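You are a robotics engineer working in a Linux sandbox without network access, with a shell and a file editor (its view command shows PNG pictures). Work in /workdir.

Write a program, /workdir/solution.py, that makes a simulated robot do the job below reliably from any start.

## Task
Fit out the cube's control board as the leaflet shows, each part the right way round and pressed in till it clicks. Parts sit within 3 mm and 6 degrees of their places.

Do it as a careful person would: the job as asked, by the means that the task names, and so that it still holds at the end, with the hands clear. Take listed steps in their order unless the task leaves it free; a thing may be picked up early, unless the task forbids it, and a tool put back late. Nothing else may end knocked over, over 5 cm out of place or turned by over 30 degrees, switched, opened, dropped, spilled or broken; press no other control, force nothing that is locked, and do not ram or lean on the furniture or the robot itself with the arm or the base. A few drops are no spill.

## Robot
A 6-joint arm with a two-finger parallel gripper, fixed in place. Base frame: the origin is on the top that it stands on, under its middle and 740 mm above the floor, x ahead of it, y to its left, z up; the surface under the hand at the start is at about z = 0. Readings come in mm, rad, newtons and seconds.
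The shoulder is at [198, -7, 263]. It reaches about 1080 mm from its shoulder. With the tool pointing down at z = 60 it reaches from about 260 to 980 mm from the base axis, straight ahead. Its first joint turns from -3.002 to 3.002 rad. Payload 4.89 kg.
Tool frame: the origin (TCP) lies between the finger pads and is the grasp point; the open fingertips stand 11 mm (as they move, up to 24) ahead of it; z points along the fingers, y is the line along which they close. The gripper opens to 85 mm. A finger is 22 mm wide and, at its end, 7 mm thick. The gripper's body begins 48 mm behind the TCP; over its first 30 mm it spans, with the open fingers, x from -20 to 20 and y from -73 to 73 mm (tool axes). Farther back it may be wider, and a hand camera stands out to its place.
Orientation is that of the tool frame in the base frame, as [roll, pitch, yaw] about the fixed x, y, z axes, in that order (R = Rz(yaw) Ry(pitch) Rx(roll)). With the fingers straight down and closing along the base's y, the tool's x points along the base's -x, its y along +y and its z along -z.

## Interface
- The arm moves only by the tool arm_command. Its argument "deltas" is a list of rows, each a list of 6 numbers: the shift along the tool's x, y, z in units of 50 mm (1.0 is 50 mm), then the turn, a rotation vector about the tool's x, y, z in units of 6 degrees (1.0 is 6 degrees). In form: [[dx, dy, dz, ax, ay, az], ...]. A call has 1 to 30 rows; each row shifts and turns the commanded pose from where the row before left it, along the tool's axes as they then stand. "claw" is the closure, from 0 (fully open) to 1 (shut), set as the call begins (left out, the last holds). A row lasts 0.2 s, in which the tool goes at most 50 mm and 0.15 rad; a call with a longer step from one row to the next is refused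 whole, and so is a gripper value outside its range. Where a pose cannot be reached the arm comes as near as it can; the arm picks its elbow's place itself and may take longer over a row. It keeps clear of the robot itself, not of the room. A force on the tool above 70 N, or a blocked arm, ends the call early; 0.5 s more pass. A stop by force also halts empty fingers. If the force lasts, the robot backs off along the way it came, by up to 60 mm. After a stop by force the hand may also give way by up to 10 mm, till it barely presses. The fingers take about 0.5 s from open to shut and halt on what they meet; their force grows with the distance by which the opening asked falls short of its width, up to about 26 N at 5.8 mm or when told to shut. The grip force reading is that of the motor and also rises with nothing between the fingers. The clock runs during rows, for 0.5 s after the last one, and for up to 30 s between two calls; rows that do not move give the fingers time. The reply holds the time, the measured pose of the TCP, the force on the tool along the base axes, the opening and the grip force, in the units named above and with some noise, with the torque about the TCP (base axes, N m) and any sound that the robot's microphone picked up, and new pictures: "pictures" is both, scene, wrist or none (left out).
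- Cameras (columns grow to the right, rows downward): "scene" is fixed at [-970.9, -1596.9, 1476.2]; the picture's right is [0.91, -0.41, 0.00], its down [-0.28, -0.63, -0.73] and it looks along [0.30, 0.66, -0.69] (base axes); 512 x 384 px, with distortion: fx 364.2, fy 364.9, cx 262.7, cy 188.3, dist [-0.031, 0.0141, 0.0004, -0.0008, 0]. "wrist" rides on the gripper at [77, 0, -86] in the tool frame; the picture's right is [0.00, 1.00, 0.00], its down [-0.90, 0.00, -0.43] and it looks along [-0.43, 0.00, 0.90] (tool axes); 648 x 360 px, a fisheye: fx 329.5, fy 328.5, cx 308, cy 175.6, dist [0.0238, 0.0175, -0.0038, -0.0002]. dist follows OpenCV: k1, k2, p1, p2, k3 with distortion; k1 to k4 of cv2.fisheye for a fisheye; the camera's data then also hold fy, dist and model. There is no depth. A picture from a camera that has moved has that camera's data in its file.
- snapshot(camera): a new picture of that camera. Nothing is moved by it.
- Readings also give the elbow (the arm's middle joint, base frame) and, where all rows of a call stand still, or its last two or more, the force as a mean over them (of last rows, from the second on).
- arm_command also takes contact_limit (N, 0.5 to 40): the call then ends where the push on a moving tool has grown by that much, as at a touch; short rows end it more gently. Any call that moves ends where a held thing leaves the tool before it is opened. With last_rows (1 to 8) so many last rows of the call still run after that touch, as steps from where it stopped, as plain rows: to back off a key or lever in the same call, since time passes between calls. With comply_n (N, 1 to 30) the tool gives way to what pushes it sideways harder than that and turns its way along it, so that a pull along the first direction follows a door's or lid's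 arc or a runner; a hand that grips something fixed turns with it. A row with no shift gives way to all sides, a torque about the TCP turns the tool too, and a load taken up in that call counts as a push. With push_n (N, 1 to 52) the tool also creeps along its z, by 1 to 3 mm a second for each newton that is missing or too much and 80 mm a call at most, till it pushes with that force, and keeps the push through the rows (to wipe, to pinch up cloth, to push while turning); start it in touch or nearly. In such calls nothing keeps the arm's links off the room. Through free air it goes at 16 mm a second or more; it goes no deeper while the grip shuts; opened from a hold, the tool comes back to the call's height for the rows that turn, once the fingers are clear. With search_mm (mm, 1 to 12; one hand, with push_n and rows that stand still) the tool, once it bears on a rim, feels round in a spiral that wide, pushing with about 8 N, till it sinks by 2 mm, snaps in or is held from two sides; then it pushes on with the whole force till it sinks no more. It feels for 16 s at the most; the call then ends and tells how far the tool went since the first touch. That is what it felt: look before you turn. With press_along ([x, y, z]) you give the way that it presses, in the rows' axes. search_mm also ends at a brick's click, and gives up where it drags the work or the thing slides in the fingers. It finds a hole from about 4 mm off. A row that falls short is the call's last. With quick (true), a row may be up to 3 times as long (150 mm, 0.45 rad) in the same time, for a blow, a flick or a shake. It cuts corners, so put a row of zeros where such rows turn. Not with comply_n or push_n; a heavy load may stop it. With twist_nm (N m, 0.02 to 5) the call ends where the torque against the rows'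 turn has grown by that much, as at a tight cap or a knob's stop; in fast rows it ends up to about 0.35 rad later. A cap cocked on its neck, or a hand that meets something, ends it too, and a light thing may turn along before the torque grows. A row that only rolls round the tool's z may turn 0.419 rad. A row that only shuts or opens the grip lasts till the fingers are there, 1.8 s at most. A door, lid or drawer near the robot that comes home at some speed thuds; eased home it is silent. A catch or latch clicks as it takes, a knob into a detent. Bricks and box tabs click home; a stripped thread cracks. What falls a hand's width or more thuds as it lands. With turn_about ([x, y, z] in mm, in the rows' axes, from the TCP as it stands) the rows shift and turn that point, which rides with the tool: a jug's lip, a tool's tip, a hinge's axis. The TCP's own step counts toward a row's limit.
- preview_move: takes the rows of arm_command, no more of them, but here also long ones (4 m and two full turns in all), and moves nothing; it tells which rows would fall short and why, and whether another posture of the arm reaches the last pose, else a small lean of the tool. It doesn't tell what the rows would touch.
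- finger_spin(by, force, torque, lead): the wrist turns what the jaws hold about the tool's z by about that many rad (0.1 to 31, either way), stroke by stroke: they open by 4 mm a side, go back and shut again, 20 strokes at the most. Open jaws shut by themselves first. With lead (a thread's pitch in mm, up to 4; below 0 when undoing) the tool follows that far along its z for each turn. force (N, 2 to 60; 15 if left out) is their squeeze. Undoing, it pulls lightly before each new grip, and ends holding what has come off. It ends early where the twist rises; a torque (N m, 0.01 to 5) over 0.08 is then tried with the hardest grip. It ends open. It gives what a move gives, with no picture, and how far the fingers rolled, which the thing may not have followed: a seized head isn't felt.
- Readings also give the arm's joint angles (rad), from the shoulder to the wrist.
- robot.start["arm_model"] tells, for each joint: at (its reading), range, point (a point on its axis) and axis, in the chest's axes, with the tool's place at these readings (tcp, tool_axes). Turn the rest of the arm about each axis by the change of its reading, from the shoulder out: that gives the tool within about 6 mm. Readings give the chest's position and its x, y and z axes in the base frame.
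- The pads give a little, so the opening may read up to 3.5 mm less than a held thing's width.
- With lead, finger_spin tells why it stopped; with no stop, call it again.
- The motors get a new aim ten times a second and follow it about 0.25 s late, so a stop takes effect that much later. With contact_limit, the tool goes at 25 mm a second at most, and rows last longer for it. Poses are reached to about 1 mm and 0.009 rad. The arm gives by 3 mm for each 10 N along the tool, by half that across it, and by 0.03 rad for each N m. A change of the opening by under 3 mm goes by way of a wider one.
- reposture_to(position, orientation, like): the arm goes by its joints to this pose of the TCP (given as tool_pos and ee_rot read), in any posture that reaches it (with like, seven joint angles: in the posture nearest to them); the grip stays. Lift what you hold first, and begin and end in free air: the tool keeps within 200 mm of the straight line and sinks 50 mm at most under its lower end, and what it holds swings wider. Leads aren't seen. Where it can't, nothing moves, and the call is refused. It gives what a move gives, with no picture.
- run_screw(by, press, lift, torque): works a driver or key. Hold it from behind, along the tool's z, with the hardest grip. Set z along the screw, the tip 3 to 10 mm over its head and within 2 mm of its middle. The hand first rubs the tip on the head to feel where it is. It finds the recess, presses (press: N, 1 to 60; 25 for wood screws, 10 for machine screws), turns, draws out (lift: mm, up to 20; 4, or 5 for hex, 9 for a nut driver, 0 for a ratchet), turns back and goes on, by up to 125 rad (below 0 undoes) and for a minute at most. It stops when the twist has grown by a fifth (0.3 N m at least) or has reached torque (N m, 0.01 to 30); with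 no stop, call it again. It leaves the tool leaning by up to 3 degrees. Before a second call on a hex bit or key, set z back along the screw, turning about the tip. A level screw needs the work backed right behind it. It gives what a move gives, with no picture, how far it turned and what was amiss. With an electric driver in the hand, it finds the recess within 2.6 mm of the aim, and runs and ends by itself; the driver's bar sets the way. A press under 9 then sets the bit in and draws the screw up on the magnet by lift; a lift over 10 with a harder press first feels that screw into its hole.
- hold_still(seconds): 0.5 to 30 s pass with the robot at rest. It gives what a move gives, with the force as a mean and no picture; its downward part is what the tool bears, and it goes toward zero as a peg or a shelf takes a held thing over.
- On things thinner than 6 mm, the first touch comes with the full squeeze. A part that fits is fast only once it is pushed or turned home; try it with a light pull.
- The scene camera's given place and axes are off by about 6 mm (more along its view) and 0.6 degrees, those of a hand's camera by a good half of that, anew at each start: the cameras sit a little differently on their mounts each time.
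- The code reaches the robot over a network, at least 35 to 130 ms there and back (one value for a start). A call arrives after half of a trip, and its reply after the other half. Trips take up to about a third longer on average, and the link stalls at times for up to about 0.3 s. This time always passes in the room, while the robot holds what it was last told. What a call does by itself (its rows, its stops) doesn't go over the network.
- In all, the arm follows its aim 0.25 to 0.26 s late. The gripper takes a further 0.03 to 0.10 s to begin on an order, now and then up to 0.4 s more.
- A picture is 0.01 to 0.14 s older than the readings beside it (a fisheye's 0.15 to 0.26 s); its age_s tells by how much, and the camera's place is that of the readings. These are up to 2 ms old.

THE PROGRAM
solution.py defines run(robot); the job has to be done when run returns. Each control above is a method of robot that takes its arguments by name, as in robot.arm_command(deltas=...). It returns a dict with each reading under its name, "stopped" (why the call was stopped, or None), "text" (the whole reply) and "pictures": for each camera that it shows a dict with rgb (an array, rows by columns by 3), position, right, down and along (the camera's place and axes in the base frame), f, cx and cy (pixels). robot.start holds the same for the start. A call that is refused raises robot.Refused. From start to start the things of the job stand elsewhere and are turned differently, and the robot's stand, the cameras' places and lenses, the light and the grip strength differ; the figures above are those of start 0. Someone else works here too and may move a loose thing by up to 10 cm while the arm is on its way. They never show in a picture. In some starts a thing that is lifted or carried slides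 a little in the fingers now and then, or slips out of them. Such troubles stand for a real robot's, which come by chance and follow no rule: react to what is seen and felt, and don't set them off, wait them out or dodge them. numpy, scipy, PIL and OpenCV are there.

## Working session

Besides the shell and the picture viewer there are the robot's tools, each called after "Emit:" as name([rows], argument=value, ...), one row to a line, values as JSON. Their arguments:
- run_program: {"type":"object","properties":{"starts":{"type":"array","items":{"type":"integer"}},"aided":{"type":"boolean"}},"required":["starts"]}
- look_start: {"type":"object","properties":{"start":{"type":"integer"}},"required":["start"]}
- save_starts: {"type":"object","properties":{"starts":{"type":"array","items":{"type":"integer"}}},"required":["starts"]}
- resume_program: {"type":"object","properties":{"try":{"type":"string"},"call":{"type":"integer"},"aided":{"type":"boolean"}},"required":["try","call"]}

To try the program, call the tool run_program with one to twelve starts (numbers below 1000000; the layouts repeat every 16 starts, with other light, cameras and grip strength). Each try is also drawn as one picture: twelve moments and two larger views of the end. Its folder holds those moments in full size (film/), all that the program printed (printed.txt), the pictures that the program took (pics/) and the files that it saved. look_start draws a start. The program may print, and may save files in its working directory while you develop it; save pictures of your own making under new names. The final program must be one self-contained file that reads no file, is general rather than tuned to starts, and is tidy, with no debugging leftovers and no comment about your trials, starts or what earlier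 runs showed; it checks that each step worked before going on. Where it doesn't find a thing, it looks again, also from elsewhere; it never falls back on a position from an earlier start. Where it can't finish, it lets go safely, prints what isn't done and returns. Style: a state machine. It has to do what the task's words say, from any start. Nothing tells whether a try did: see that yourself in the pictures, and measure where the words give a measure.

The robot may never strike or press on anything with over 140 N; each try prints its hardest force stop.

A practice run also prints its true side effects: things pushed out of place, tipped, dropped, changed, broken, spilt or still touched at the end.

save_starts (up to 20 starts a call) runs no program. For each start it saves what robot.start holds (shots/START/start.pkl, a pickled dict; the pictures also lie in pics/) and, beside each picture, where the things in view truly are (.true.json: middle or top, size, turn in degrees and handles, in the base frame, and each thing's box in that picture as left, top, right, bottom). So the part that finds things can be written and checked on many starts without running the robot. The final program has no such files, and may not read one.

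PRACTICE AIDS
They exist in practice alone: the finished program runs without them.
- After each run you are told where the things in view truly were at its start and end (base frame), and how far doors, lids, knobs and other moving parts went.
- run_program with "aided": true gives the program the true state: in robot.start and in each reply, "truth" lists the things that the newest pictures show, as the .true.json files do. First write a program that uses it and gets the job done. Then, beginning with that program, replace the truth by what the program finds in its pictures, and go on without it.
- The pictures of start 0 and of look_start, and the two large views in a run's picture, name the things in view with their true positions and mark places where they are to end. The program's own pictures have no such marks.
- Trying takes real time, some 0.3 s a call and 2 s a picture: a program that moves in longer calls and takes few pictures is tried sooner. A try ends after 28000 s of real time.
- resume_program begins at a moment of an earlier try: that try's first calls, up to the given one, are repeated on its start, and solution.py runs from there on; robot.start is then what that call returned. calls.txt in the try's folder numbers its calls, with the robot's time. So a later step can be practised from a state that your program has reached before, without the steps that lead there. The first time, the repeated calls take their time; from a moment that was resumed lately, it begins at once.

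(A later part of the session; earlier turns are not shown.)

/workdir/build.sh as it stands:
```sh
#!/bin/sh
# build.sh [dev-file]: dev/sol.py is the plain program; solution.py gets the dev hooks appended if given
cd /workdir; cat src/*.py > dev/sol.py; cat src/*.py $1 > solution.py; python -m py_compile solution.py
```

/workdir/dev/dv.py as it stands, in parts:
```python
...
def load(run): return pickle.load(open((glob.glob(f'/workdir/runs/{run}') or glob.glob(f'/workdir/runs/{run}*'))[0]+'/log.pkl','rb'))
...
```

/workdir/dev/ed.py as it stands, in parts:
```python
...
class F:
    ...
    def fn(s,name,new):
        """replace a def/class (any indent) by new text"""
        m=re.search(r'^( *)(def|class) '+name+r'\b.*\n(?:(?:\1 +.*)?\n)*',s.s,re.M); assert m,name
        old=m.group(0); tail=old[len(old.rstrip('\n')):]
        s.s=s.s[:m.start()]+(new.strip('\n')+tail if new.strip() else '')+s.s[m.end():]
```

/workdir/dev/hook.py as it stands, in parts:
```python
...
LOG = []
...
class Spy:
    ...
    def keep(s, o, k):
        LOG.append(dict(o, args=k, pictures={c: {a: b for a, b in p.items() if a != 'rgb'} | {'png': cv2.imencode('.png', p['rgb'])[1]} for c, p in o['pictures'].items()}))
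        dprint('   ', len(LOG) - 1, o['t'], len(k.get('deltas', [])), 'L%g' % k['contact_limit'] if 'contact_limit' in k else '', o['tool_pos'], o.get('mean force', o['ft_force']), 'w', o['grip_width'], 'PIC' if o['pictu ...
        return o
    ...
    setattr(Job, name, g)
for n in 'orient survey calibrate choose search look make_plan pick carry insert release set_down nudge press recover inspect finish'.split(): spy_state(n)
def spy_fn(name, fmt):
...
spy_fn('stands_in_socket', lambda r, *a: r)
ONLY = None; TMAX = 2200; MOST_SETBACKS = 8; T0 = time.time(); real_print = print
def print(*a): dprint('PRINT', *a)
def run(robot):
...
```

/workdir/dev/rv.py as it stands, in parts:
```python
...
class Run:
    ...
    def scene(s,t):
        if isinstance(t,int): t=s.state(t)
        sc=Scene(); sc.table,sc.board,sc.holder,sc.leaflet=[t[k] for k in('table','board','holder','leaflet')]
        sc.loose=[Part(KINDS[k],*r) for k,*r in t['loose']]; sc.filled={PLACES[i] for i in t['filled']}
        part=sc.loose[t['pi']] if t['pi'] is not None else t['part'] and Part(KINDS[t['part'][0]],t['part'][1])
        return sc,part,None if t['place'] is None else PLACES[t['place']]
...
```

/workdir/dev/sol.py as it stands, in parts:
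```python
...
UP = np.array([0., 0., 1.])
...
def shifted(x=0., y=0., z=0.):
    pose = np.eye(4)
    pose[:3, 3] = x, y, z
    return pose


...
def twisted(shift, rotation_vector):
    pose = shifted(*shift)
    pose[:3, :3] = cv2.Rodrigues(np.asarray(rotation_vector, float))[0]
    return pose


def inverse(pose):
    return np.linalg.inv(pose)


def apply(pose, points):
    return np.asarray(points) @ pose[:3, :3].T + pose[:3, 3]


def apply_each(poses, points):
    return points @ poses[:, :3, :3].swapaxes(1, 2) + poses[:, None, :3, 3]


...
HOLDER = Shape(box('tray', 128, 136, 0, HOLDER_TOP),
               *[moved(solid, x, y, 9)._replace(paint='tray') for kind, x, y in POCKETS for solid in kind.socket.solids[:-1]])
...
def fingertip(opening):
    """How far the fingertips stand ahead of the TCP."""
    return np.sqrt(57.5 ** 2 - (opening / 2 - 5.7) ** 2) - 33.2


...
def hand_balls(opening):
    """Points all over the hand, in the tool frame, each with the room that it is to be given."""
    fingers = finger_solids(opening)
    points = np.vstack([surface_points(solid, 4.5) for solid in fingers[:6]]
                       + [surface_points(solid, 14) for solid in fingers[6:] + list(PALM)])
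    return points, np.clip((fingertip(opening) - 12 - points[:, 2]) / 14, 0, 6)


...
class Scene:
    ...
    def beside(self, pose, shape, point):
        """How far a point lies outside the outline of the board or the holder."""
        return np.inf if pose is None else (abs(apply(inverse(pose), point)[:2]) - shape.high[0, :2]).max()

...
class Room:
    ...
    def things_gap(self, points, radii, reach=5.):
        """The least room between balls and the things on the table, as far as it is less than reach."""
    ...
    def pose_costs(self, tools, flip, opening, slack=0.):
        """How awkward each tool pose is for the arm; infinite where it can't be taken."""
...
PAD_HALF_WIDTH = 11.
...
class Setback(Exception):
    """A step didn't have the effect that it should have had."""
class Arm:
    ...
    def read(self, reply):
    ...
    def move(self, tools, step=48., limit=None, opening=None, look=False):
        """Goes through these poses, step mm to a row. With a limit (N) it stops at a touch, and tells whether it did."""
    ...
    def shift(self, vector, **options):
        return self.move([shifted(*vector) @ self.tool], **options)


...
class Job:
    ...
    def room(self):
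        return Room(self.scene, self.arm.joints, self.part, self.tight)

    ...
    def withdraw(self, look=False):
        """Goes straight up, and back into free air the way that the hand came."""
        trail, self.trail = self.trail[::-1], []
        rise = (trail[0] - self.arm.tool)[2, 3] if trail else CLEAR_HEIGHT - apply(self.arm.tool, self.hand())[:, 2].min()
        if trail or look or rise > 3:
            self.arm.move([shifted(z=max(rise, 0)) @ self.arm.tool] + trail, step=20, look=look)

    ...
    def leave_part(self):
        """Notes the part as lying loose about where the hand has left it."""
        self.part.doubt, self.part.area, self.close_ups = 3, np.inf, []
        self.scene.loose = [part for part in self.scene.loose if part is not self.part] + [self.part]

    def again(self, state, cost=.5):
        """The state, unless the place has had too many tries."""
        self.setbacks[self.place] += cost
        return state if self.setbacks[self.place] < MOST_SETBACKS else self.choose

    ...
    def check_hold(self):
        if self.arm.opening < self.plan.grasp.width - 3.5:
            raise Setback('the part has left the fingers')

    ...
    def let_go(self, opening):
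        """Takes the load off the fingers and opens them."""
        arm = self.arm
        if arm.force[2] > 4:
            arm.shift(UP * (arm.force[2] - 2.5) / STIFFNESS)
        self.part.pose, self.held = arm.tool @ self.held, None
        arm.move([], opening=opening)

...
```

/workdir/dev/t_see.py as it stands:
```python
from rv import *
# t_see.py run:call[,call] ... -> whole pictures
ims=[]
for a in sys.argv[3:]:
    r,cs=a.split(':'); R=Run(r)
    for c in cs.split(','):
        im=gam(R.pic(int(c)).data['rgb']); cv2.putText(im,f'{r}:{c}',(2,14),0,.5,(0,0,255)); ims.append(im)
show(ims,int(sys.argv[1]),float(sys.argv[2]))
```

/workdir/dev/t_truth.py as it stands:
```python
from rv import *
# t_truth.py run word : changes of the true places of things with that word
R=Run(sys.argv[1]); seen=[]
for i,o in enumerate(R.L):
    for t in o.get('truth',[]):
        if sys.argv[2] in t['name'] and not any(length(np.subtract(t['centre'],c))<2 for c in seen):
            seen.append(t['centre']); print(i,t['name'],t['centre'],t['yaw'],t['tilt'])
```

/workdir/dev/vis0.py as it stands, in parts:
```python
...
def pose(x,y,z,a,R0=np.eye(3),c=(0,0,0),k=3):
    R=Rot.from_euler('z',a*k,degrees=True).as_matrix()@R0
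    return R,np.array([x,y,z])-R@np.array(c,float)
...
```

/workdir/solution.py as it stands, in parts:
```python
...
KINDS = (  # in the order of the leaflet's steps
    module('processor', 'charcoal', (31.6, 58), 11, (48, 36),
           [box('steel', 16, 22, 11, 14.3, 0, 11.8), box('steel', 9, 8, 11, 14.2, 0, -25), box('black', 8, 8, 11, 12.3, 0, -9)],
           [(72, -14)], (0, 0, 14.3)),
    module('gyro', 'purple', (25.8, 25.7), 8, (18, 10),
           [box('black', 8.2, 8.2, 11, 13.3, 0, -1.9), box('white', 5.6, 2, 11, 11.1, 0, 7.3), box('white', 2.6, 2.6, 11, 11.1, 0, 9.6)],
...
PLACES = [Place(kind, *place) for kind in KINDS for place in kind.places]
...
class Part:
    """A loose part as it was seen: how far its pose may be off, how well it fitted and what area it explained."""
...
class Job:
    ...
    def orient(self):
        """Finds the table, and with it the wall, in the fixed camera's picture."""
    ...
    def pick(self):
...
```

```bash
cd /workdir/dev
cat t_plan.py; python - <<'E'
import json
T=json.load(open('truth.json'))
for t in T['3']: print(t['name'],t['centre'],t['yaw'],t['tilt'],end='; ')
E
timeout 550 python t_plan.py 3; ls ../runs | grep start3
```

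```text
from t_spot import *
def true_scene(s):
    sc=Scene(); sc.table,sc.board,sc.leaflet,sc.holder,F=pickle.load(open(f'/workdir/dev/found{s}.pkl','rb'))
    tr={t['name']:flat_pose(*t['centre'][:2],t['yaw']) for t in TR[str(s)]}
    sc.board=tr['board']; sc.holder=tr.get('holder',flat_pose(*sc.holder[:2,3],yaw_of(sc.table)))
    if 'leaflet' in tr: sc.leaflet=tr['leaflet']@shifted(0,-96.5)@LEAFLET_LEAN
    sc.loose=[Part(*truepose(t),.5) for t in TR[str(s)] if t['name'] in SN]
    for k,T in F:
        p=Part(KINDS[k],T,.5)
        if sc.missing(p.kind) and all(length(p.middle-o.middle)>18 for o in sc.loose): sc.loose.append(p)
    return sc
if __name__=='__main__':
  for s in map(int,sys.argv[1:]):
    sc=true_scene(s); q=joints_for(toolof(load(f'00[78]_start{s}')[0]),1); out=[]; T0=time.time()
    def go(room,tool,flip,hand,tag):
        global q
        g=joints_for(tool,flip); room.joints=q; r=room.route(g,hand); q=g
        return f' NOROUTE-{tag}' if r is None else (f' {tag}{len(r)}' if len(r)>70 else '')
    for place in PLACES:
        parts=[p for p in sc.loose if p.kind is place.kind]; txt=place.kind.name[:3]
        if not parts: out.append(txt+' none'); continue
        part=parts[0]
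        for n in range(3):
            t0=time.time(); room=Room(sc,q,part); r=room.route_to_best(*room.close_views(part.middle,part.kind.shape.radius,175),hand_outline(85))
            if r is None: txt+=' NOVIEW'
            else:
                e=(r[-1]@CAMERA)[:3,3]; q=min((joints_for(r[-1],f) for f in FLIPS),key=lambda j:room.pose_costs(r[-1][None],np.sign(j[4]),85,-8)[0] if np.isfinite(j).all() else np.inf)
                if length(e-part.middle)>180: txt+=f' v{length(e-part.middle):.0f}'
            room=Room(sc,q,part); plan,final=plan_transfer(room,part,place)
            if plan.cost==np.inf: txt+=f' NOPLAN {time.time()-t0:.0f}s'; break
            txt+=go(room,shifted(*plan.pick.way[0])@plan.pick.tool,plan.pick.flip,hand_outline(plan.pick.opening),'a')
            txt+=go(room,shifted(*plan.drop.way[0])@plan.drop.tool,plan.pick.flip,np.vstack([hand_outline(plan.grasp.width),apply(inverse(plan.grasp.tool),part.kind.points)]),'c')
            dt=time.time()-t0; end=plan.drop.tool@inverse(plan.grasp.tool)
            txt+=f' {"" if final else "S"}{plan.cost:.1f}'+('B' if plan.pick.flip<0 else '')+(f'({lean_of(plan.pick.tool):.0f}/{lean_of(plan.drop.tool):.0f})' if lean_of(plan.pick.tool)>1 else '')+('p' if final and end[2,3]>sc.seated_pose(place)[2,3]+1 else '')+(f' {dt:.0f}s' if dt>8 else '')
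            if final: break
            part.pose=end
        sc.loose.remove(part); a=plan_press(Room(sc,q),place); sc.filled.add(place)
        if a.cost>2.5: txt+=f' press{a.cost:.1f}'
        out.append(txt)
    print(s,round(time.time()-T0),' | '.join(out),flush=True)
board [270.0, -250.0, 19.0] 180.0 0; cpu [563.0, -466.0, 7.0] 168.0 0; regulator [553.0, -273.0, 11.0] 45.0 0; gyro [216.0, -94.0, 7.0] 91.0 0; radio [667.0, -137.0, 7.0] 61.0 0; display [685.0, -348.0, 8.0] 139.0 0; driver [518.0, -390.0, 13.0] -122.0 0; driver [364.0, -72.0, 13.0] -111.0 0; driver [508.0, -143.0, 13.0] -172.0 0; fuse [248.0, -45.0, 2.0] -24.0 86; fuse [307.0, -88.0, 2.0] -154.0 86; green [328.0, -373.0, 12.0] -104.0 0; green [176.0, -29.0, 7.0] -141.0 90; green [21.0, -259.0, 22.0] 114.0 0; orange [58.0, -388.0, 7.0] 19.0 90; relay [201.0, -376.0, 13.0] 107.0 0; fuse [-142.0, -190.0, 2.0] 140.0 86; knob [-119.0, -288.0, 8.0] 154.0 0; knob [-91.0, -358.0, 8.0] 35.0 0; leaflet [253.0, -509.0, 133.0] -179.0 0; 3 113 pro 1.1(15/15)p | gyr v219 4.5B(10/10)p | reg 1.4Bp | dis v219 NOPLAN 9s pressinf | rad 2.0B(10/10)p | dri 2.1B(15/15)p | dri 1.6B(10/10)p | dri 1.6B(10/10)p | fus v219 S3.1B(15/15) 6.2B(55/31) | fus S2.2B 6.0B(55/31) | fus NOVIEW NOPLAN 0s | gre 1.4B | gre v219 S11.8(55/55) 8s S3.4(45/45) 0.8 | gre v219 5.0(35/35) | rel 0.6 | ora v219 S9.2(15/15) 39s S3.4(45/45) 0.6 | kno v280 NOROUTE-a NOROUTE-c 6.6B(45/45) 8s | kno v219 6.2B(50/50) 19s | kno none
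007_start3
009_start3
016_start3
```

Emit:
look_start(start=3)

```text
t: 0.0
tool_pos: [343.9, -493.9, 346.1]
ee_rot: [3.141, 0.0, 3.141]
ft_force: [0.6, -0.6, 0.4]
torque: [0.02, 0.01, 0.04]
grip_width: 85.1
grasp_force: 0.1
joint angles: [-1.286, 0.173, 0.0, 1.639, 1.812, 1.571, -1.286]
elbow: [84.2, -68.7, 682.7]
chest position: [0.0, 0.1, 262.9]
chest axes: [[1.0, 0.0, 0.0], [0.0, 1.0, 0.0], [0.0, 0.0, 1.0]]
pictures: runs/018_start3/pics/000_scene.png, runs/018_start3/pics/000_wrist.png
```

```bash
cd /workdir/dev && python - <<'E'
from rv import *
R=Run('016_start3'); idx=[i for i,o in enumerate(R.L) if 'wrist' in o['pictures']]; print(idx[:30])
E
python t_see.py 3 .7 016_start3:$(python -c "
from rv import *
R=Run('016_start3'); print(','.join([str(i) for i,o in enumerate(R.L) if 'wrist' in o['pictures']][1:10]))")
```

```text
[0, 1, 2, 4, 5, 6, 7, 8, 9, 10, 11, 13, 19, 23, 29, 32, 37, 42, 43, 49, 55]
```

View /workdir/pics/a.png

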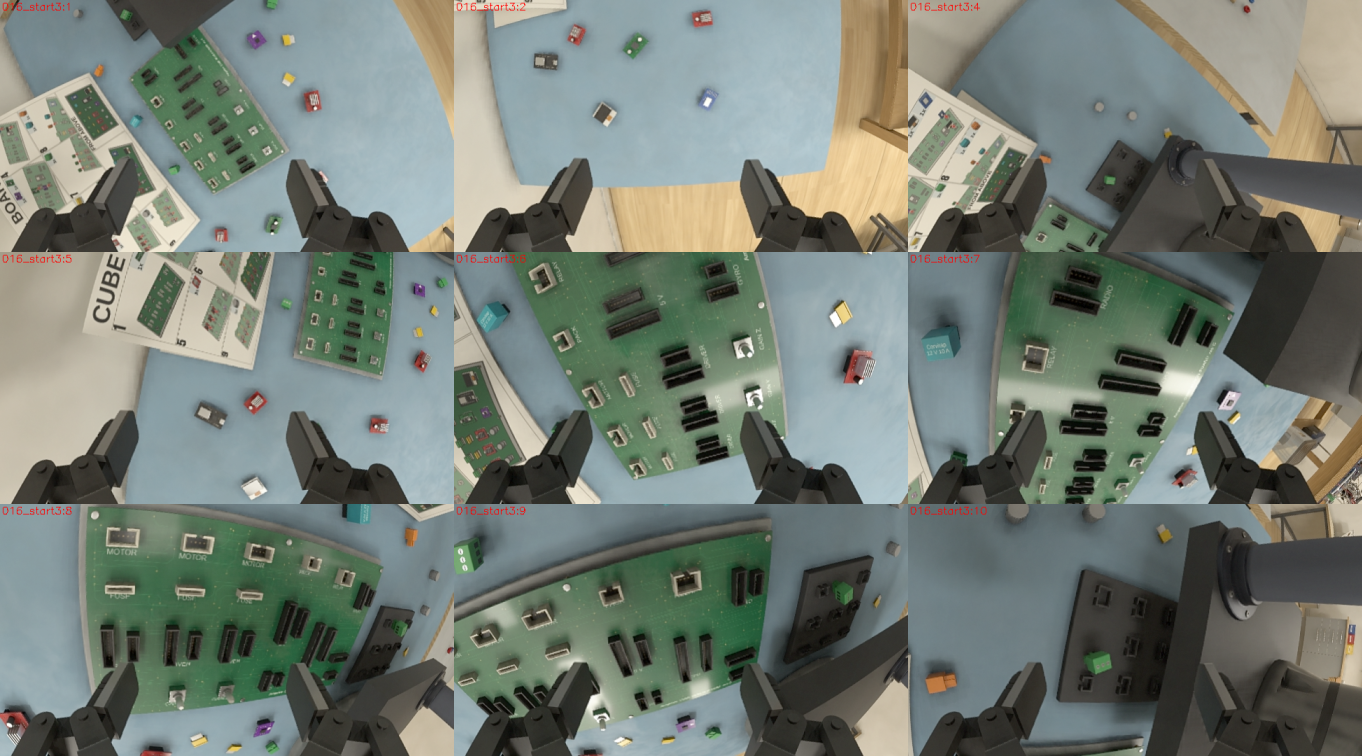

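```bash
cd /workdir/dev && python - <<'E'
from rv import *
R=Run('016_start3'); m=R.L[0]['arm_model']
for k,v in m.items(): print(k,v)
import glob
for r in ('007_start3','009_start3','016_start3'):
    try: L=load(r)
    except Exception as e: print(r,e); continue
    print(r,{(t['name'][:9],tuple(t['centre'])) for o in L for t in o.get('truth',[]) if 'knob' in t['name'] or 'holder' in t['name']})
im=cv2.imread('/workdir/runs/018_start3/pics/000_scene.png'); a=cv2.imdecode(R.L[0]['pictures']['scene']['png'],1)[...,::-1]
cv2.imwrite('/workdir/pics/a.png',cv2.resize(a[0:260,120:420],None,fx=3.5,fy=3.5,interpolation=cv2.INTER_CUBIC))
E
```

```text
at [-1.28701, 0.17261, 0.0, 1.63921, 1.812, 1.5708, -1.28701]
range [[-2.96706, 2.96706], [-1.65806, 1.95477], [0.0, 0.0], [0.03491, 2.86234], [-1.15192, 4.76475], [-2.96706, 2.96706], [-3.05433, 3.05433]]
point [[60.0, 0.0, 0.0], [192.5, 38.6, 0.0], [192.5, 38.6, 0.0], [87.2, -68.1, 418.7], [193.7, -433.5, 325.2], [315.7, -398.0, 325.2], [343.7, -494.0, 225.2]]
axis [[0.0, 0.0, 1.0], [0.96, 0.28, 0.0], [0.0, 0.0, 0.0], [0.96, 0.28, 0.0], [-0.96, -0.28, 0.0], [-0.28, 0.96, -0.0002], [0.0001, -0.0002, -1.0]]
slides [False, False, False, False, False, False, False]
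tcp [343.7, -494.0, 83.2]
tool_axes [[-1.0, 0.0, -0.0001], [0.0, 1.0, -0.0002], [0.0001, -0.0002, -1.0]]
007_start3 {('grey knob', (-119.0, -288.0, 8.0)), ('grey knob', (-91.0, -358.0, 8.0))}
009_start3 [Errno 2] No such file or directory: '/workdir/runs/009_start3/log.pkl'
016_start3 {('connector', (3.0, -215.0, 9.0)), ('grey knob', (-119.0, -288.0, 8.0)), ('grey knob', (-91.0, -358.0, 8.0))}
```

View /workdir/pics/a.png

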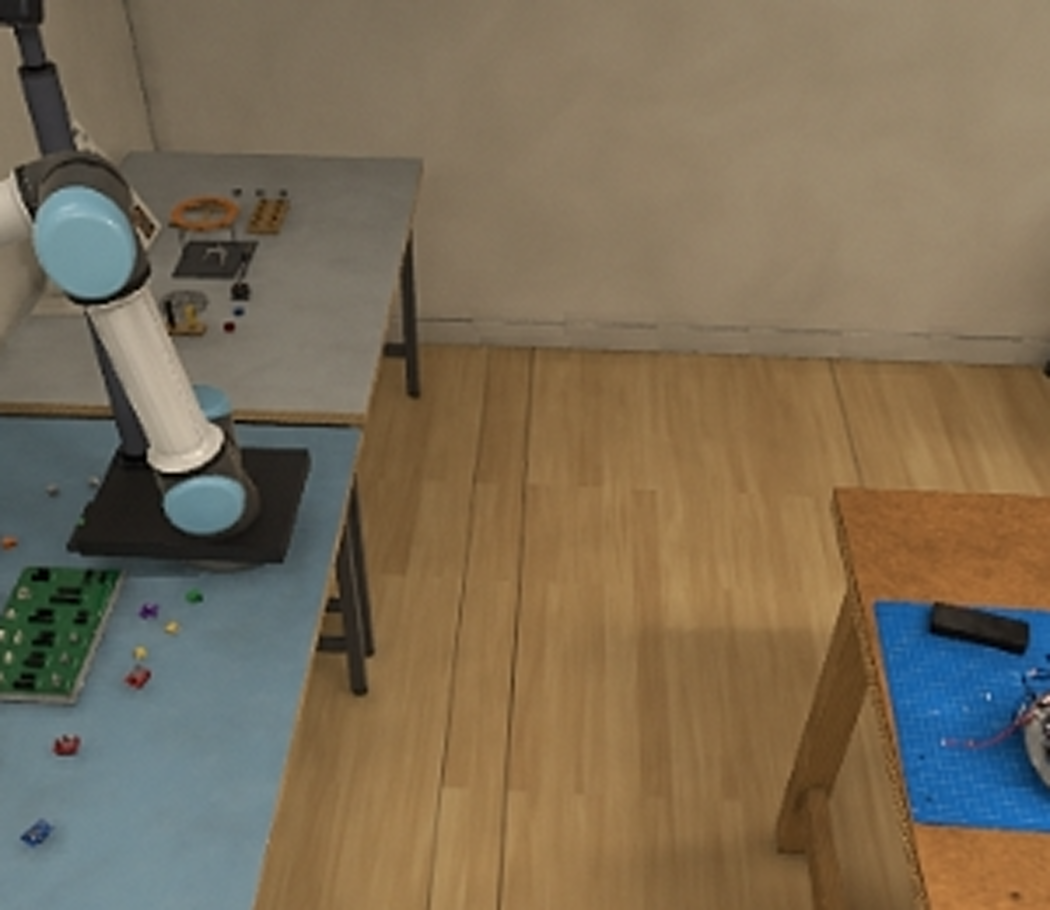

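```bash
cd /workdir/dev && cat ed.py && python - <<'E'
from ed import F
with F('80') as f:
    f.r('''    def shift(self, vector, **options):
        return self.move([shifted(*vector) @ self.tool], **options)
''','''    def shift(self, vector, **options):
        return self.move([shifted(*vector) @ self.tool], **options)

    def weigh(self):
        self.read(self.robot.hold_still(seconds=1))
        return -self.force[2]
''')
with F('70') as f:
    f.r('''def plan_nudge(room, part, random):''','''def plan_levering(room, tool, opening, foot):
    """Tool poses that tilt the hand over the edge of its fingertips, along the holder's pockets, and right it about the part's foot."""
    def tilted(point, angle):
        return twisted(point, angle * room.scene.holder[:3, 1]) @ shifted(*-point)

    tips, options = apply(tool, fingertip_corners(opening)), []
    for side, most in itertools.product((1, -1), (.55, .4, .25)):
        edge, angles = tips[(tips @ (side * room.scene.holder[:3, 0] - UP)).argmax()], side * np.linspace(0, most, 8)[1:]
        way = [tilted(edge, angle) for angle in angles]
        tools = np.array(way + [tilted(apply(way[-1], foot), -angle) @ way[-1] for angle in angles]) @ tool
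        options.append((room.pose_costs(tools, np.sign(room.joints[4]), opening).max() - tools[-1, 2, 3], tools))
    cost, tools = min(options, key=lambda option: option[0])
    return tools if cost < np.inf else []


def plan_nudge(room, part, random):''')
    f.r('''    corners = apply_each(tools, np.array([(x, y, fingertip(0)) for x in (-PAD_HALF_WIDTH, PAD_HALF_WIDTH) for y in (-7.5, 7.5)]))
''','''    corners = apply_each(tools, fingertip_corners(0))
''')
    f.r('''def pointing_at(room, point):''','''def fingertip_corners(opening):
    return np.array([(x * PAD_HALF_WIDTH, y * (opening / 2 + 7.5), fingertip(opening)) for x in (-1, 1) for y in (-1, 1)])


def pointing_at(room, point):''')
with F('90') as f:
    f.r('''        self.check_hold()
        return self.carry if self.to_socket else self.set_down
''','''        self.check_hold()
        if self.holder_hangs_on():
            return self.lever
        return self.carry if self.to_socket else self.set_down

    def holder_hangs_on(self):
        return self.scene.beside(self.scene.holder, HOLDER, self.part.middle) < 0 and self.arm.weigh() > .6

    def lever(self):
        """Sets the holder back, and levers out the part that is wedged in it with the fingertips standing on the holder."""
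        arm, part = self.arm, self.part
        arm.move([shifted(z=-3) @ part.pose @ inverse(self.held)], step=2, limit=3)
        self.let_go(arm.opening + 5)
        if self.again(self.lever, 2) != self.lever:
            raise Setback(f'the {part.kind.name} does not come out of the holder')
        arm.shift(-20 * UP, step=1, limit=3)
        arm.move([], opening=0)
        self.held = inverse(arm.tool) @ part.pose
        arm.move(plan_levering(self.room(), arm.tool, self.plan.grasp.width, part.pose[:3, 3] + 4 * UP), step=1.5, limit=25)
        part.pose = arm.tool @ self.held
        self.withdraw()
        self.check_hold()
        self.to_socket = True
        return self.lever if self.holder_hangs_on() else self.set_down
''')
E
sed -i "s/pick carry insert/pick lever carry insert/" hook.py; sed 's/^ONLY = None/ONLY = {15}/' hook.py > hook1.py; cd ..; ./build.sh dev/hook1.py
```

```text
import re
class F:
    def __init__(s,n):
        import glob; s.p=n if '/' in n else glob.glob(f'/workdir/src/{n}*')[0]; s.s=open(s.p).read()
    def __enter__(s): return s
    def __exit__(s,*a):
        if a[0] is None: open(s.p,'w').write(s.s)
    def r(s,a,b):
        assert a in s.s,('missing',a); s.s=s.s.replace(a,b)
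    def fn(s,name,new):
        """replace a def/class (any indent) by new text"""
        m=re.search(r'^( *)(def|class) '+name+r'\b.*\n(?:(?:\1 +.*)?\n)*',s.s,re.M); assert m,name
        old=m.group(0); tail=old[len(old.rstrip('\n')):]
        s.s=s.s[:m.start()]+(new.strip('\n')+tail if new.strip() else '')+s.s[m.end():]
```

Emit:
run_program(starts=[15], aided=true)

```text
start 15: the program crashed; ended at 0 s after 1 calls; force stops 0; side effects: none; picture: runs/019_start15/film.png
truly, at the start (base frame, mm): control board middle [250.0, -430.0, 19.0], turned -90.0 degrees; black processor module middle [84.0, -240.0, 7.0], turned 158.0 degrees; green regulator module middle [175.0, -173.0, 11.0], turned -102.0 degrees; purple gyro module middle [312.0, 13.0, 7.0], turned 61.0 degrees; blue radio module middle [372.0, -218.0, 7.0], turned 15.0 degrees; white display module middle [318.0, -111.0, 8.0], turned -94.0 degrees; red driver module middle [460.0, -144.0, 13.0], turned 48.0 degrees; red driver module middle [374.0, -340.0, 13.0], turned 16.0 degrees; red driver module middle [447.0, -74.0, 13.0], turned -16.0 degrees; green terminal block middle [363.0, -659.0, 12.0], turned -147.0 degrees; green terminal block middle [475.0, -744.0, 7.0], turned 146.0 degrees; teal relay middle [383.0, -594.0, 13.0], turned 88.0 degrees; grey knob middle [374.0, -503.0, 8.0], turned 13.0 degrees; leaflet middle [509.0, -424.0, 133.0], turned -91.0 degrees
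truly, at the end (base frame, mm): control board middle [250.0, -430.0, 19.0], turned -90.0 degrees; black processor module middle [84.0, -240.0, 7.0], turned 158.0 degrees; green regulator module middle [175.0, -173.0, 11.0], turned -102.0 degrees; purple gyro module middle [312.0, 13.0, 7.0], turned 61.0 degrees; blue radio module middle [372.0, -218.0, 7.0], turned 15.0 degrees; white display module middle [318.0, -111.0, 8.0], turned -94.0 degrees; red driver module middle [460.0, -144.0, 13.0], turned 48.0 degrees; red driver module middle [374.0, -340.0, 13.0], turned 16.0 degrees; red driver module middle [447.0, -74.0, 13.0], turned -16.0 degrees; green terminal block middle [363.0, -659.0, 12.0], turned -147.0 degrees; green terminal block middle [475.0, -744.0, 7.0], turned 146.0 degrees; teal relay middle [383.0, -594.0, 13.0], turned 88.0 degrees; grey knob middle [374.0, -503.0, 8.0], turned 13.0 degrees; leaflet middle [509.0, -424.0, 133.0], turned -91.0 degrees
mean force', o['ft_force']), 'w', o['grip_width'], 'PIC' if o['pictures'] else '', (o['stopped'] or '')[:17 if 'as was asked' in (o['stopped'] or '') else 150], o.get('heard', ''), [v for a, v in o.items() if a.startswith('out of') or 'search_mm' in k and isinstance(v, str) and a not in ('text', 'heard', 'stopped') and 'joints' not in a] or '')
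                                ~^^^^^
KeyError: 't'

Traceback (most recent call last):
  File "solution.py", line 2197, in run
    real_print('open', [i for i, p in enumerate(PLACES) if p not in job.scene.filled], 'real', round(time.time() - T0), 'calls', len(LOG), 't', LOG[-1]['t'], 'cpu', round(time.process_time()))
                                                                                                                                                ~~~~~~~^^^^^
KeyError: 't'
```

```bash
cd /workdir/dev && python - <<'E'
from ed import F
with F('./hook.py') as f:
    f.r("    def keep(s, o, k):\n","    def keep(s, o, k):\n        if 't' not in o: return o\n")
E
sed 's/^ONLY = None/ONLY = {15}/' hook.py > hook1.py; cd ..; ./build.sh dev/hook1.py
```

```text
(no output)
```

Emit:
run_program(starts=[15], aided=true)

```text
start 15: the program ran to its end; ended at 202 s after 53 calls; force stops 0; side effects: none; picture: runs/020_start15/film.png
truly, at the start (base frame, mm): control board middle [250.0, -430.0, 19.0], turned -90.0 degrees; black processor module middle [84.0, -240.0, 7.0], turned 158.0 degrees; green regulator module middle [175.0, -173.0, 11.0], turned -102.0 degrees; purple gyro module middle [312.0, 13.0, 7.0], turned 61.0 degrees; blue radio module middle [372.0, -218.0, 7.0], turned 15.0 degrees; white display module middle [318.0, -111.0, 8.0], turned -94.0 degrees; red driver module middle [460.0, -144.0, 13.0], turned 48.0 degrees; red driver module middle [374.0, -340.0, 13.0], turned 16.0 degrees; red driver module middle [447.0, -74.0, 13.0], turned -16.0 degrees; green terminal block middle [363.0, -659.0, 12.0], turned -147.0 degrees; green terminal block middle [475.0, -744.0, 7.0], turned 146.0 degrees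; teal relay middle [383.0, -594.0, 13.0], turned 88.0 degrees; grey knob middle [374.0, -503.0, 8.0], turned 13.0 degrees; leaflet middle [509.0, -424.0, 133.0], turned -91.0 degrees
truly, at the end (base frame, mm): control board middle [250.0, -430.0, 19.0], turned -90.0 degrees; black processor module middle [84.0, -240.0, 7.0], turned 158.0 degrees; green regulator module middle [175.0, -173.0, 11.0], turned -102.0 degrees; red driver module middle [374.0, -340.0, 13.0], turned 16.0 degrees; yellow fuse middle [457.0, -694.0, 2.0], turned 171.0 degrees; yellow fuse middle [101.0, -592.0, 2.0], turned 159.0 degrees; green terminal block middle [363.0, -659.0, 12.0], turned -147.0 degrees; green terminal block middle [475.0, -744.0, 7.0], turned 146.0 degrees; green terminal block middle [30.0, -474.0, 7.0], turned 141.0 degrees; orange terminal block middle [222.0, -640.0, 23.0], turned 7.0 degrees; teal relay middle [383.0, -594.0, 13.0], turned 88.0 degrees; grey knob middle [51.0, -580.0, 8.0], turned -70.0 degrees; grey knob middle [374.0, -503.0, 8.0], turned 13.0 degrees; grey knob middle [30.0, -626.0, 8.0], turned -26.0 degrees; connector holder middle [229.0, -682.0, 9.0], turned -80.0 degrees; leaflet middle [509.0, -424.0, 133.0], turned -91.0 degrees
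open [0, 1, 2, 3, 4, 5, 6, 7, 8, 9, 10, 11, 12, 13, 14, 15, 16, 17, 18] real 330 calls 53 t 201.5 cpu 62
```

```bash
cd /workdir && awk '/^    [0-9]/{c=$1} c>=14&&c<=43' runs/020_start15/dev.txt | cut -c1-130; cd dev; python t_truth.py 020_start15 orange; python t_truth.py 020_start15 holder; python - <<'E'
from rv import *
R=Run('020_start15')
for i in range(20,36): print(i,R.L[i]['torque'],R.L[i]['grasp_force'],end=' | ')
E
```

```text
    14 77.6 16  [190.1, -752.0, 130.7] [0.3, -0.21, -0.2] w 85.0 PIC   
lens [-1.17  1.35  7.24  0.05  0.   -0.11  0.05 -0.03 -0.06  0.  ] board [250.0, -430.0, 0.0, 0.0, 0.0, -89.9] leaflet [416.0, -41
== choose None call 14 cpu 31
== look (15, 'orange block') call 14 cpu 31
    15 89.2 6  [225.0, -695.6, 87.2] [0.41, 0.15, -0.04] w 85.0 PIC   
   locate_part ([229.8, -696.4, 22.0], 7.2, 'tilt', 0, 'q', 0.7, 1)
== look (15, 'orange block') call 15 cpu 32
    16 95.0 20  [234.7, -687.1, 87.0] [-0.2, 0.07, -0.1] w 85.0 PIC   
   locate_part ([229.3, -696.8, 23.2], 6.9, 'tilt', 1, 'q', 0.72, 2)
== look (15, 'orange block') call 16 cpu 39
    17 105.8 16  [237.8, -703.6, 88.4] [-0.36, -0.05, 0.03] w 85.0 PIC   
   locate_part ([229.4, -696.7, 23.1], 6.9, 'tilt', 1, 'q', 0.7, 3)
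== make_plan (15, 'orange block') call 17 cpu 48
plan direct 0.6 flip 1 lean 1.0 1.0 w 11.9 h 12.5 open 25.9 18.9 way 3 3
== pick (15, 'orange block') call 17 cpu 49
    18 120.4 21  [228.3, -691.4, 88.4] [0.12, -0.15, -0.08] w 25.8 PIC   
   locate_part ([229.4, -696.8, 23.3], 6.9, 'tilt', 1, 'q', 0.71, 4)
    19 134.5 8 L6 [229.1, -691.5, 52.4] [0.2, 0.4, 0.0] w 25.8    
    20 135.9 4 L3 [228.6, -691.9, 48.6] [-0.4, 0.1, -0.3] w 25.8    
    21 137.2 2  [228.7, -692.0, 48.7] [0.55, -0.26, 0.25] w 12.0    
    22 138.4 3  [228.3, -691.3, 88.4] [-0.2, -0.7, -1.5] w 12.0    
    23 140.0 0  [228.3, -691.3, 88.3] [-0.07, 0.07, -1.89] w 12.0    
== lever (15, 'orange block') call 23 cpu 61
    24 142.7 22 L3 [228.3, -690.8, 73.3] [-0.4, 0.6, -1.3] w 12.0  stopped in row 10  
    25 143.7 2  [228.3, -691.2, 73.2] [0.11, -0.07, -0.37] w 17.1    
    26 148.6 21 L3 [229.2, -691.8, 52.5] [0.0, -0.1, 0.7] w 17.1    
    27 149.8 2  [229.1, -691.8, 52.8] [-0.92, 0.2, 0.33] w 11.9    
    28 154.8 21 L25 [227.0, -682.2, 58.2] [0.1, 0.1, -1.6] w 11.9    
    29 155.7 1  [226.9, -682.4, 76.3] [-0.1, 0.5, -3.1] w 11.9    
    30 157.3 0  [226.9, -682.3, 76.6] [0.18, 0.03, -2.28] w 11.9    
== lever (15, 'orange block') call 30 cpu 61
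    31 159.5 11 L3 [226.9, -682.7, 67.3] [0.9, 0.6, -1.3] w 11.9  stopped in row 8:  
    32 160.7 2  [226.9, -682.7, 67.4] [0.19, 0.06, -0.5] w 17.3    
    33 165.4 20 L3 [226.8, -683.1, 46.5] [0.2, 0.6, 0.9] w 17.3    
    34 166.6 2  [226.6, -683.0, 46.6] [-0.88, 0.03, 0.08] w 12.2    
    35 171.6 21 L25 [225.7, -670.3, 50.0] [-0.2, -0.5, -1.5] w 12.2    
    36 172.6 2  [225.7, -669.5, 77.5] [0.5, -0.6, -1.5] w 12.2    
    37 174.2 0  [225.7, -669.7, 77.3] [-0.2, 0.18, -2.04] w 12.2    
== lever (15, 'orange block') call 37 cpu 61
    38 177.0 16 L3 [225.9, -669.5, 60.2] [0.0, 0.1, -1.6] w 12.2  stopped in row 11  
    39 178.3 2  [225.9, -669.5, 60.3] [-0.24, 0.32, -0.17] w 16.8    
    40 182.9 20 L3 [225.8, -670.0, 40.3] [-0.6, 0.2, -1.0] w 16.8    
    41 184.2 2  [225.8, -669.9, 40.4] [0.03, 0.72, 0.38] w 12.0    
    42 187.7 14 L25 [222.8, -656.7, 41.6] [0.9, -0.1, -0.5] w 12.0    
    43 188.7 2  [222.6, -656.2, 77.5] [-0.6, -0.7, -1.6] w 12.0    
== set_down (15, 'orange block') call 43 cpu 61
SETBACK set_down there is no spot to lay the part on
PRINT set_down: there is no spot to lay the part on
== recover (15, 'orange block') call 43 cpu 61
1 orange terminal block [230.0, -697.0, 23.0] 7.0 0
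22 orange terminal block [229.0, -696.0, 63.0] 7.0 1
24 orange terminal block [229.0, -695.0, 48.0] 7.0 0
25 orange terminal block [227.0, -687.0, 23.0] 7.0 14
27 orange terminal block [229.0, -686.0, 23.0] 7.0 14
28 orange terminal block [227.0, -677.0, 28.0] 7.0 13
29 orange terminal block [227.0, -677.0, 46.0] 7.0 13
31 orange terminal block [227.0, -677.0, 37.0] 7.0 13
32 orange terminal block [226.0, -673.0, 23.0] 7.0 21
35 orange terminal block [225.0, -660.0, 27.0] 7.0 18
36 orange terminal block [225.0, -660.0, 54.0] 7.0 18
38 orange terminal block [225.0, -660.0, 37.0] 7.0 19
39 orange terminal block [224.0, -656.0, 23.0] 7.0 26
42 orange terminal block [221.0, -643.0, 25.0] 7.0 24
43 orange terminal block [221.0, -642.0, 61.0] 7.0 24
50 orange terminal block [222.0, -643.0, 34.0] 7.0 24
51 orange terminal block [222.0, -640.0, 23.0] 7.0 30
20 [0.01, 0.01, 0.02] 0.1 | 21 [-0.02, -0.01, -0.03] 35.1 | 22 [0.1, 0.0, -0.01] 34.8 | 23 [0.09, 0.01, -0.04] 34.8 | 24 [0.02, 0.05, 0.0] 35.1 | 25 [0.0, 0.0, 0.0] 0.1 | 26 [0.01, 0.03, 0.05] 0.0 | 27 [-0.01, 0.02, 0.0] 34.4 | 28 [0.01, 0.06, -0.03] 34.6 | 29 [0.07, 0.03, -0.02] 34.5 | 30 [0.05, -0.02, -0.03] 34.5 | 31 [0.02, 0.04, -0.01] 34.9 | 32 [0.02, -0.01, -0.02] 0.1 | 33 [-0.01, 0.0, 0.01] 0.0 | 34 [0.01, 0.03, 0.0] 35.0 | 35 [0.03, 0.03, 0.0] 35.2 | 
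```

```bash
cd /workdir/dev && python - <<'E'
from ed import F
with F('./hook.py') as f:
    f.r("    try: job.run()\n","""    if RESUME:
        t = pickle.loads(RESUME); sc = job.scene; sc.table, sc.board, sc.holder, sc.leaflet = [t[k] for k in ('table', 'board', 'holder', 'leaflet')]
        sc.loose = [Part(KINDS[k], *r) for k, *r in t['loose']]; sc.filled = {PLACES[i] for i in t['filled']}; job.arm.lens[:] = t['lens']; job.arm.clicks = len(sc.filled)
        globals().update(find_table=lambda data: sc.table, TMAX=TMAX + LOG[-1]['t']); job.setbacks['x'] = 0; job.orient(); job.arm.move([], look=True); job.unseen *= .1; job.orient = job.choose
    try: job.run()
""")
    f.r("ONLY = None;","ONLY = None; RESUME = None;")
E
cat > resume.py <<'E'
import sys,pickle,os
# resume.py RUN call [ONLY] : builds solution.py that goes on from 'choose' with the state known at that call
S=pickle.load(open(f'/workdir/runs/{sys.argv[1]}/states.pkl','rb')); t=[t for t in S if t['call']<=int(sys.argv[2])][-1]
h=open('/workdir/dev/hook.py').read().replace('ONLY = None; RESUME = None;',f'ONLY = {sys.argv[3] if len(sys.argv)>3 else None}; RESUME = {pickle.dumps(t)!r};')
open('/workdir/dev/hook1.py','w').write(h); os.system('/workdir/build.sh dev/hook1.py')
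E
python - <<'E'
from ed import F
with F('90') as f:
    f.r("arm.move([shifted(z=-3) @ part.pose @ inverse(self.held)], step=2, limit=3)","arm.shift(UP * (self.plan.pick.tool @ inverse(self.plan.grasp.tool) - arm.tool @ self.held)[2, 3], step=2, limit=10)")
E
python resume.py 020_start15 14 "{15}"
```

```text
(no output)
```

Emit:
resume_program(try="020_start15", call=15, aided=true)

```text
start 15: the program ran to its end; ended at 224 s after 39 calls; force stops 0; side effects: none; picture: runs/021_start15/film.png
truly, at the start (base frame, mm): control board middle [250.0, -430.0, 19.0], turned -90.0 degrees; black processor module middle [84.0, -240.0, 7.0], turned 158.0 degrees; green regulator module middle [175.0, -173.0, 11.0], turned -102.0 degrees; purple gyro module middle [312.0, 13.0, 7.0], turned 61.0 degrees; blue radio module middle [372.0, -218.0, 7.0], turned 15.0 degrees; white display module middle [318.0, -111.0, 8.0], turned -94.0 degrees; red driver module middle [460.0, -144.0, 13.0], turned 48.0 degrees; red driver module middle [374.0, -340.0, 13.0], turned 16.0 degrees; red driver module middle [447.0, -74.0, 13.0], turned -16.0 degrees; green terminal block middle [363.0, -659.0, 12.0], turned -147.0 degrees; green terminal block middle [475.0, -744.0, 7.0], turned 146.0 degrees; teal relay middle [383.0, -594.0, 13.0], turned 88.0 degrees; grey knob middle [374.0, -503.0, 8.0], turned 13.0 degrees; leaflet middle [509.0, -424.0, 133.0], turned -91.0 degrees
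truly, at the end (base frame, mm): control board middle [250.0, -430.0, 19.0], turned -90.0 degrees; black processor module middle [84.0, -240.0, 7.0], turned 158.0 degrees; green regulator module middle [175.0, -173.0, 11.0], turned -102.0 degrees; purple gyro module middle [312.0, 13.0, 7.0], turned 61.0 degrees; blue radio module middle [372.0, -218.0, 7.0], turned 15.0 degrees; white display module middle [318.0, -111.0, 8.0], turned -94.0 degrees; red driver module middle [460.0, -144.0, 13.0], turned 48.0 degrees; red driver module middle [374.0, -340.0, 13.0], turned 16.0 degrees; red driver module middle [447.0, -74.0, 13.0], turned -16.0 degrees; yellow fuse middle [84.0, -454.0, 2.0], turned 90.0 degrees; yellow fuse middle [101.0, -592.0, 2.0], turned 159.0 degrees; green terminal block middle [363.0, -659.0, 12.0], turned -147.0 degrees; green terminal block middle [475.0, -744.0, 7.0], turned 146.0 degrees; green terminal block middle [30.0, -474.0, 7.0], turned 141.0 degrees; orange terminal block middle [226.0, -679.0, 23.0], turned 4.0 degrees; teal relay middle [383.0, -594.0, 13.0], turned 88.0 degrees
open [0, 1, 2, 3, 4, 5, 6, 7, 8, 9, 10, 11, 12, 13, 14, 15, 16, 17, 18] real 317 calls 39 t 223.9 cpu 48
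```

```bash
cd /workdir && awk '/^    [0-9]/{c=$1} c>=8&&c<=38' runs/021_start15/dev.txt | cut -c1-130; cd dev; python - <<'E'
from rv import *
R=Run('021_start15')
for i in range(8,32): print(i,[(t['centre'],t['tilt']) for t in R.L[i]['truth'] if 'orange' in t['name'] or 'holder' in t['name']],end=' | ')
E
```

```text
    8 141.5 2  [228.5, -691.4, 48.4] [0.35, 0.43, 0.32] w 12.5    
    9 143.2 4  [228.8, -691.6, 89.2] [-0.1, 1.0, -2.1] w 12.5    
    10 144.8 0  [228.8, -691.6, 89.1] [0.02, -0.03, -2.12] w 12.5    
== lever (15, 'orange block') call 10 cpu 43
    11 149.7 21 L10 [228.8, -691.4, 49.3] [0.6, 1.6, -0.2] w 12.5    
    12 150.7 2  [228.7, -691.9, 48.9] [-0.22, 0.28, -0.15] w 17.0    
    13 154.9 21 L3 [228.7, -692.2, 34.2] [-0.8, -0.4, 0.5] w 16.6  stopped in row 18  
    14 156.2 2  [228.6, -692.1, 34.4] [-0.41, -0.4, 0.66] w 12.9    
    15 161.0 21 L25 [227.8, -686.2, 41.0] [0.1, 0.4, -1.2] w 12.9    
    16 162.1 2  [227.8, -686.2, 75.7] [-0.2, 1.0, -1.8] w 12.9    
    17 163.7 0  [227.7, -686.1, 76.1] [-0.05, 0.12, -1.96] w 12.9    
== lever (15, 'orange block') call 17 cpu 43
    18 168.8 22 L10 [228.0, -686.0, 35.3] [1.2, -0.1, -0.3] w 12.9    
    19 169.8 2  [228.3, -686.0, 34.2] [0.16, 0.09, -0.19] w 17.8    
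    20 171.0 21 L3 [228.3, -686.0, 34.1] [-0.9, -0.5, 0.4] w 17.8  stopped in row 3:  
    21 172.2 2  [228.3, -686.0, 34.4] [-0.16, -0.18, 0.62] w 12.9    
    22 177.1 21 L25 [225.5, -679.2, 39.9] [0.4, -0.6, -2.3] w 12.9    
    23 178.2 2  [225.5, -679.7, 76.9] [-0.1, 0.0, -1.6] w 12.9    
    24 179.8 0  [225.5, -679.9, 76.8] [0.0, 0.16, -2.02] w 12.9    
== lever (15, 'orange block') call 24 cpu 43
    25 185.1 23 L10 [226.5, -680.3, 34.8] [0.9, 2.0, 1.2] w 12.9    
    26 186.3 2  [226.5, -680.7, 34.4] [-0.41, -0.05, 1.61] w 17.9    
    27 187.5 21 L3 [226.7, -680.2, 34.5] [-0.2, 0.6, 0.3] w 17.9  stopped in row 3:  
    28 188.8 2  [226.6, -680.2, 34.7] [-0.35, 0.05, 0.77] w 12.6    
    29 193.8 21 L25 [224.5, -672.7, 41.0] [0.3, -0.2, -2.0] w 12.6    
    30 194.8 2  [224.9, -672.7, 76.4] [0.1, 0.0, -1.8] w 12.6    
    31 196.4 0  [224.9, -673.0, 76.3] [-0.12, -0.01, -2.02] w 12.6    
== lever (15, 'orange block') call 31 cpu 43
    32 201.5 22 L10 [225.4, -673.0, 34.9] [-0.3, 1.8, 1.6] w 12.6    
    33 202.8 2  [225.2, -673.1, 34.4] [-0.23, 0.63, 2.38] w 17.9    
SETBACK lever the orange block does not come out of the holder
PRINT lever: the orange block does not come out of the holder
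== recover (15, 'orange block') call 33 cpu 43
    34 204.0 3  [226.3, -672.6, 76.0] [-0.1, 0.5, -1.1] w 17.9    
== choose (15, 'orange block') call 34 cpu 43
== inspect None call 34 cpu 43
    35 208.3 16  [244.5, -333.0, 127.9] [-0.22, 0.14, -0.13] w 85.1 PIC   
   track_board [0.0, 0.1, 0.0, 0.0, 0.0, -0.1]
    36 214.2 22  [213.7, -502.8, 130.4] [0.16, -0.19, -0.17] w 85.1 PIC   
   track_board [0.0, -0.1, 0.0, 0.0, 0.0, 0.1]
    37 219.2 16  [294.4, -407.8, 119.4] [-0.07, 0.09, 0.26] w 85.1 PIC   
   track_board [0.0, 0.1, 0.0, 0.0, 0.0, 0.1]
    38 223.9 14  [271.2, -554.4, 116.1] [-0.21, 0.01, -0.16] w 85.1 PIC   
   track_board [0.2, -0.2, 0.0, 0.0, 0.0, 0.0]
== finish None call 38 cpu 48
PRINT Not fitted: processor, gyro, regulator, display, radio, driver, driver, driver, fuse, fuse, fuse, green block, green block, 
8 [([229.0, -697.0, 23.0], 0), ([237.0, -735.0, 9.0], 0)] | 9 [([230.0, -697.0, 64.0], 0), ([237.0, -735.0, 46.0], 5)] | 10 [([230.0, -697.0, 64.0], 0), ([237.0, -734.0, 42.0], 10)] | 11 [([230.0, -697.0, 24.0], 0), ([237.0, -735.0, 9.0], 0)] | 12 [([229.0, -697.0, 23.0], 0), ([237.0, -735.0, 9.0], 0)] | 13 [([229.0, -697.0, 23.0], 0), ([237.0, -735.0, 8.0], 0)] | 14 [([229.0, -697.0, 23.0], 0), ([234.0, -736.0, 9.0], 0)] | 15 [([228.0, -691.0, 29.0], 0), ([233.0, -730.0, 14.0], 1)] | 16 [([228.0, -691.0, 64.0], 0), ([233.0, -730.0, 49.0], 1)] | 17 [([228.0, -691.0, 65.0], 0), ([233.0, -730.0, 49.0], 1)] | 18 [([229.0, -691.0, 24.0], 0), ([234.0, -730.0, 9.0], 0)] | 19 [([229.0, -691.0, 23.0], 1), ([234.0, -730.0, 8.0], 0)] | 20 [([229.0, -691.0, 23.0], 1), ([234.0, -730.0, 8.0], 0)] | 21 [([229.0, -691.0, 23.0], 1), ([234.0, -729.0, 9.0], 0)] | 22 [([226.0, -684.0, 29.0], 0), ([231.0, -722.0, 13.0], 1)] | 23 [([226.0, -684.0, 65.0], 0), ([231.0, -723.0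, 50.0], 1)] | 24 [([226.0, -685.0, 65.0], 0), ([231.0, -723.0, 50.0], 1)] | 25 [([227.0, -685.0, 23.0], 1), ([232.0, -724.0, 9.0], 0)] | 26 [([228.0, -685.0, 23.0], 1), ([233.0, -724.0, 8.0], 0)] | 27 [([228.0, -685.0, 23.0], 1), ([233.0, -724.0, 8.0], 0)] | 28 [([227.0, -685.0, 23.0], 1), ([232.0, -724.0, 9.0], 0)] | 29 [([225.0, -678.0, 30.0], 0), ([230.0, -717.0, 14.0], 1)] | 30 [([226.0, -678.0, 65.0], 0), ([231.0, -717.0, 49.0], 1)] | 31 [([226.0, -678.0, 65.0], 0), ([231.0, -717.0, 49.0], 1)] | 
```

```bash
cd /workdir/dev && python - <<'E'
from ed import F
with F('70') as f:
    f.fn('plan_levering','''def plan_levering(room, tool, held, opening):
    """Tool poses that tip a held part over its foot, along the holder's pockets and as far as the hand has room."""
    def is_free(pose):
        return room.things_gap(apply(pose, points), radii) > 0 and room.pose_costs(pose[None], np.sign(room.joints[4]), opening)[0] < np.inf

    (points, radii), foot = hand_balls(opening), apply(tool @ held, 3 * UP)
    ways = [[twisted(foot, side * angle * room.scene.holder[:3, 1]) @ shifted(*-foot) @ tool for angle in np.arange(.05, 1.2, .05)]
            for side in (1, -1)]
    return min(([tool, *itertools.takewhile(is_free, way)] for way in ways), key=lambda way: (way[-1] @ held)[2, 2])
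''')
with F('90') as f:
    f.fn('lever','''    def lever(self):
        """Tips a part out of a pocket that it is wedged in, while the table keeps the holder level."""
        arm, part = self.arm, self.part
        tools = plan_levering(self.room(), shifted(z=7) @ part.pose @ inverse(self.held), self.held, self.plan.grasp.width)
        arm.move(tools, step=3, limit=15)
        arm.shift(20 * UP, step=5)
        self.check_hold()
        if not self.holder_hangs_on():
            self.withdraw()
            self.to_socket = True
            return self.set_down
        arm.shift(-23 * UP, step=2, limit=8)
        self.let_go(arm.opening + 6)
        self.leave_part()
        self.withdraw()
        return self.again(self.look, 1)
''')
E
python resume.py 020_start15 14 "{15}"
```

```text
(no output)
```

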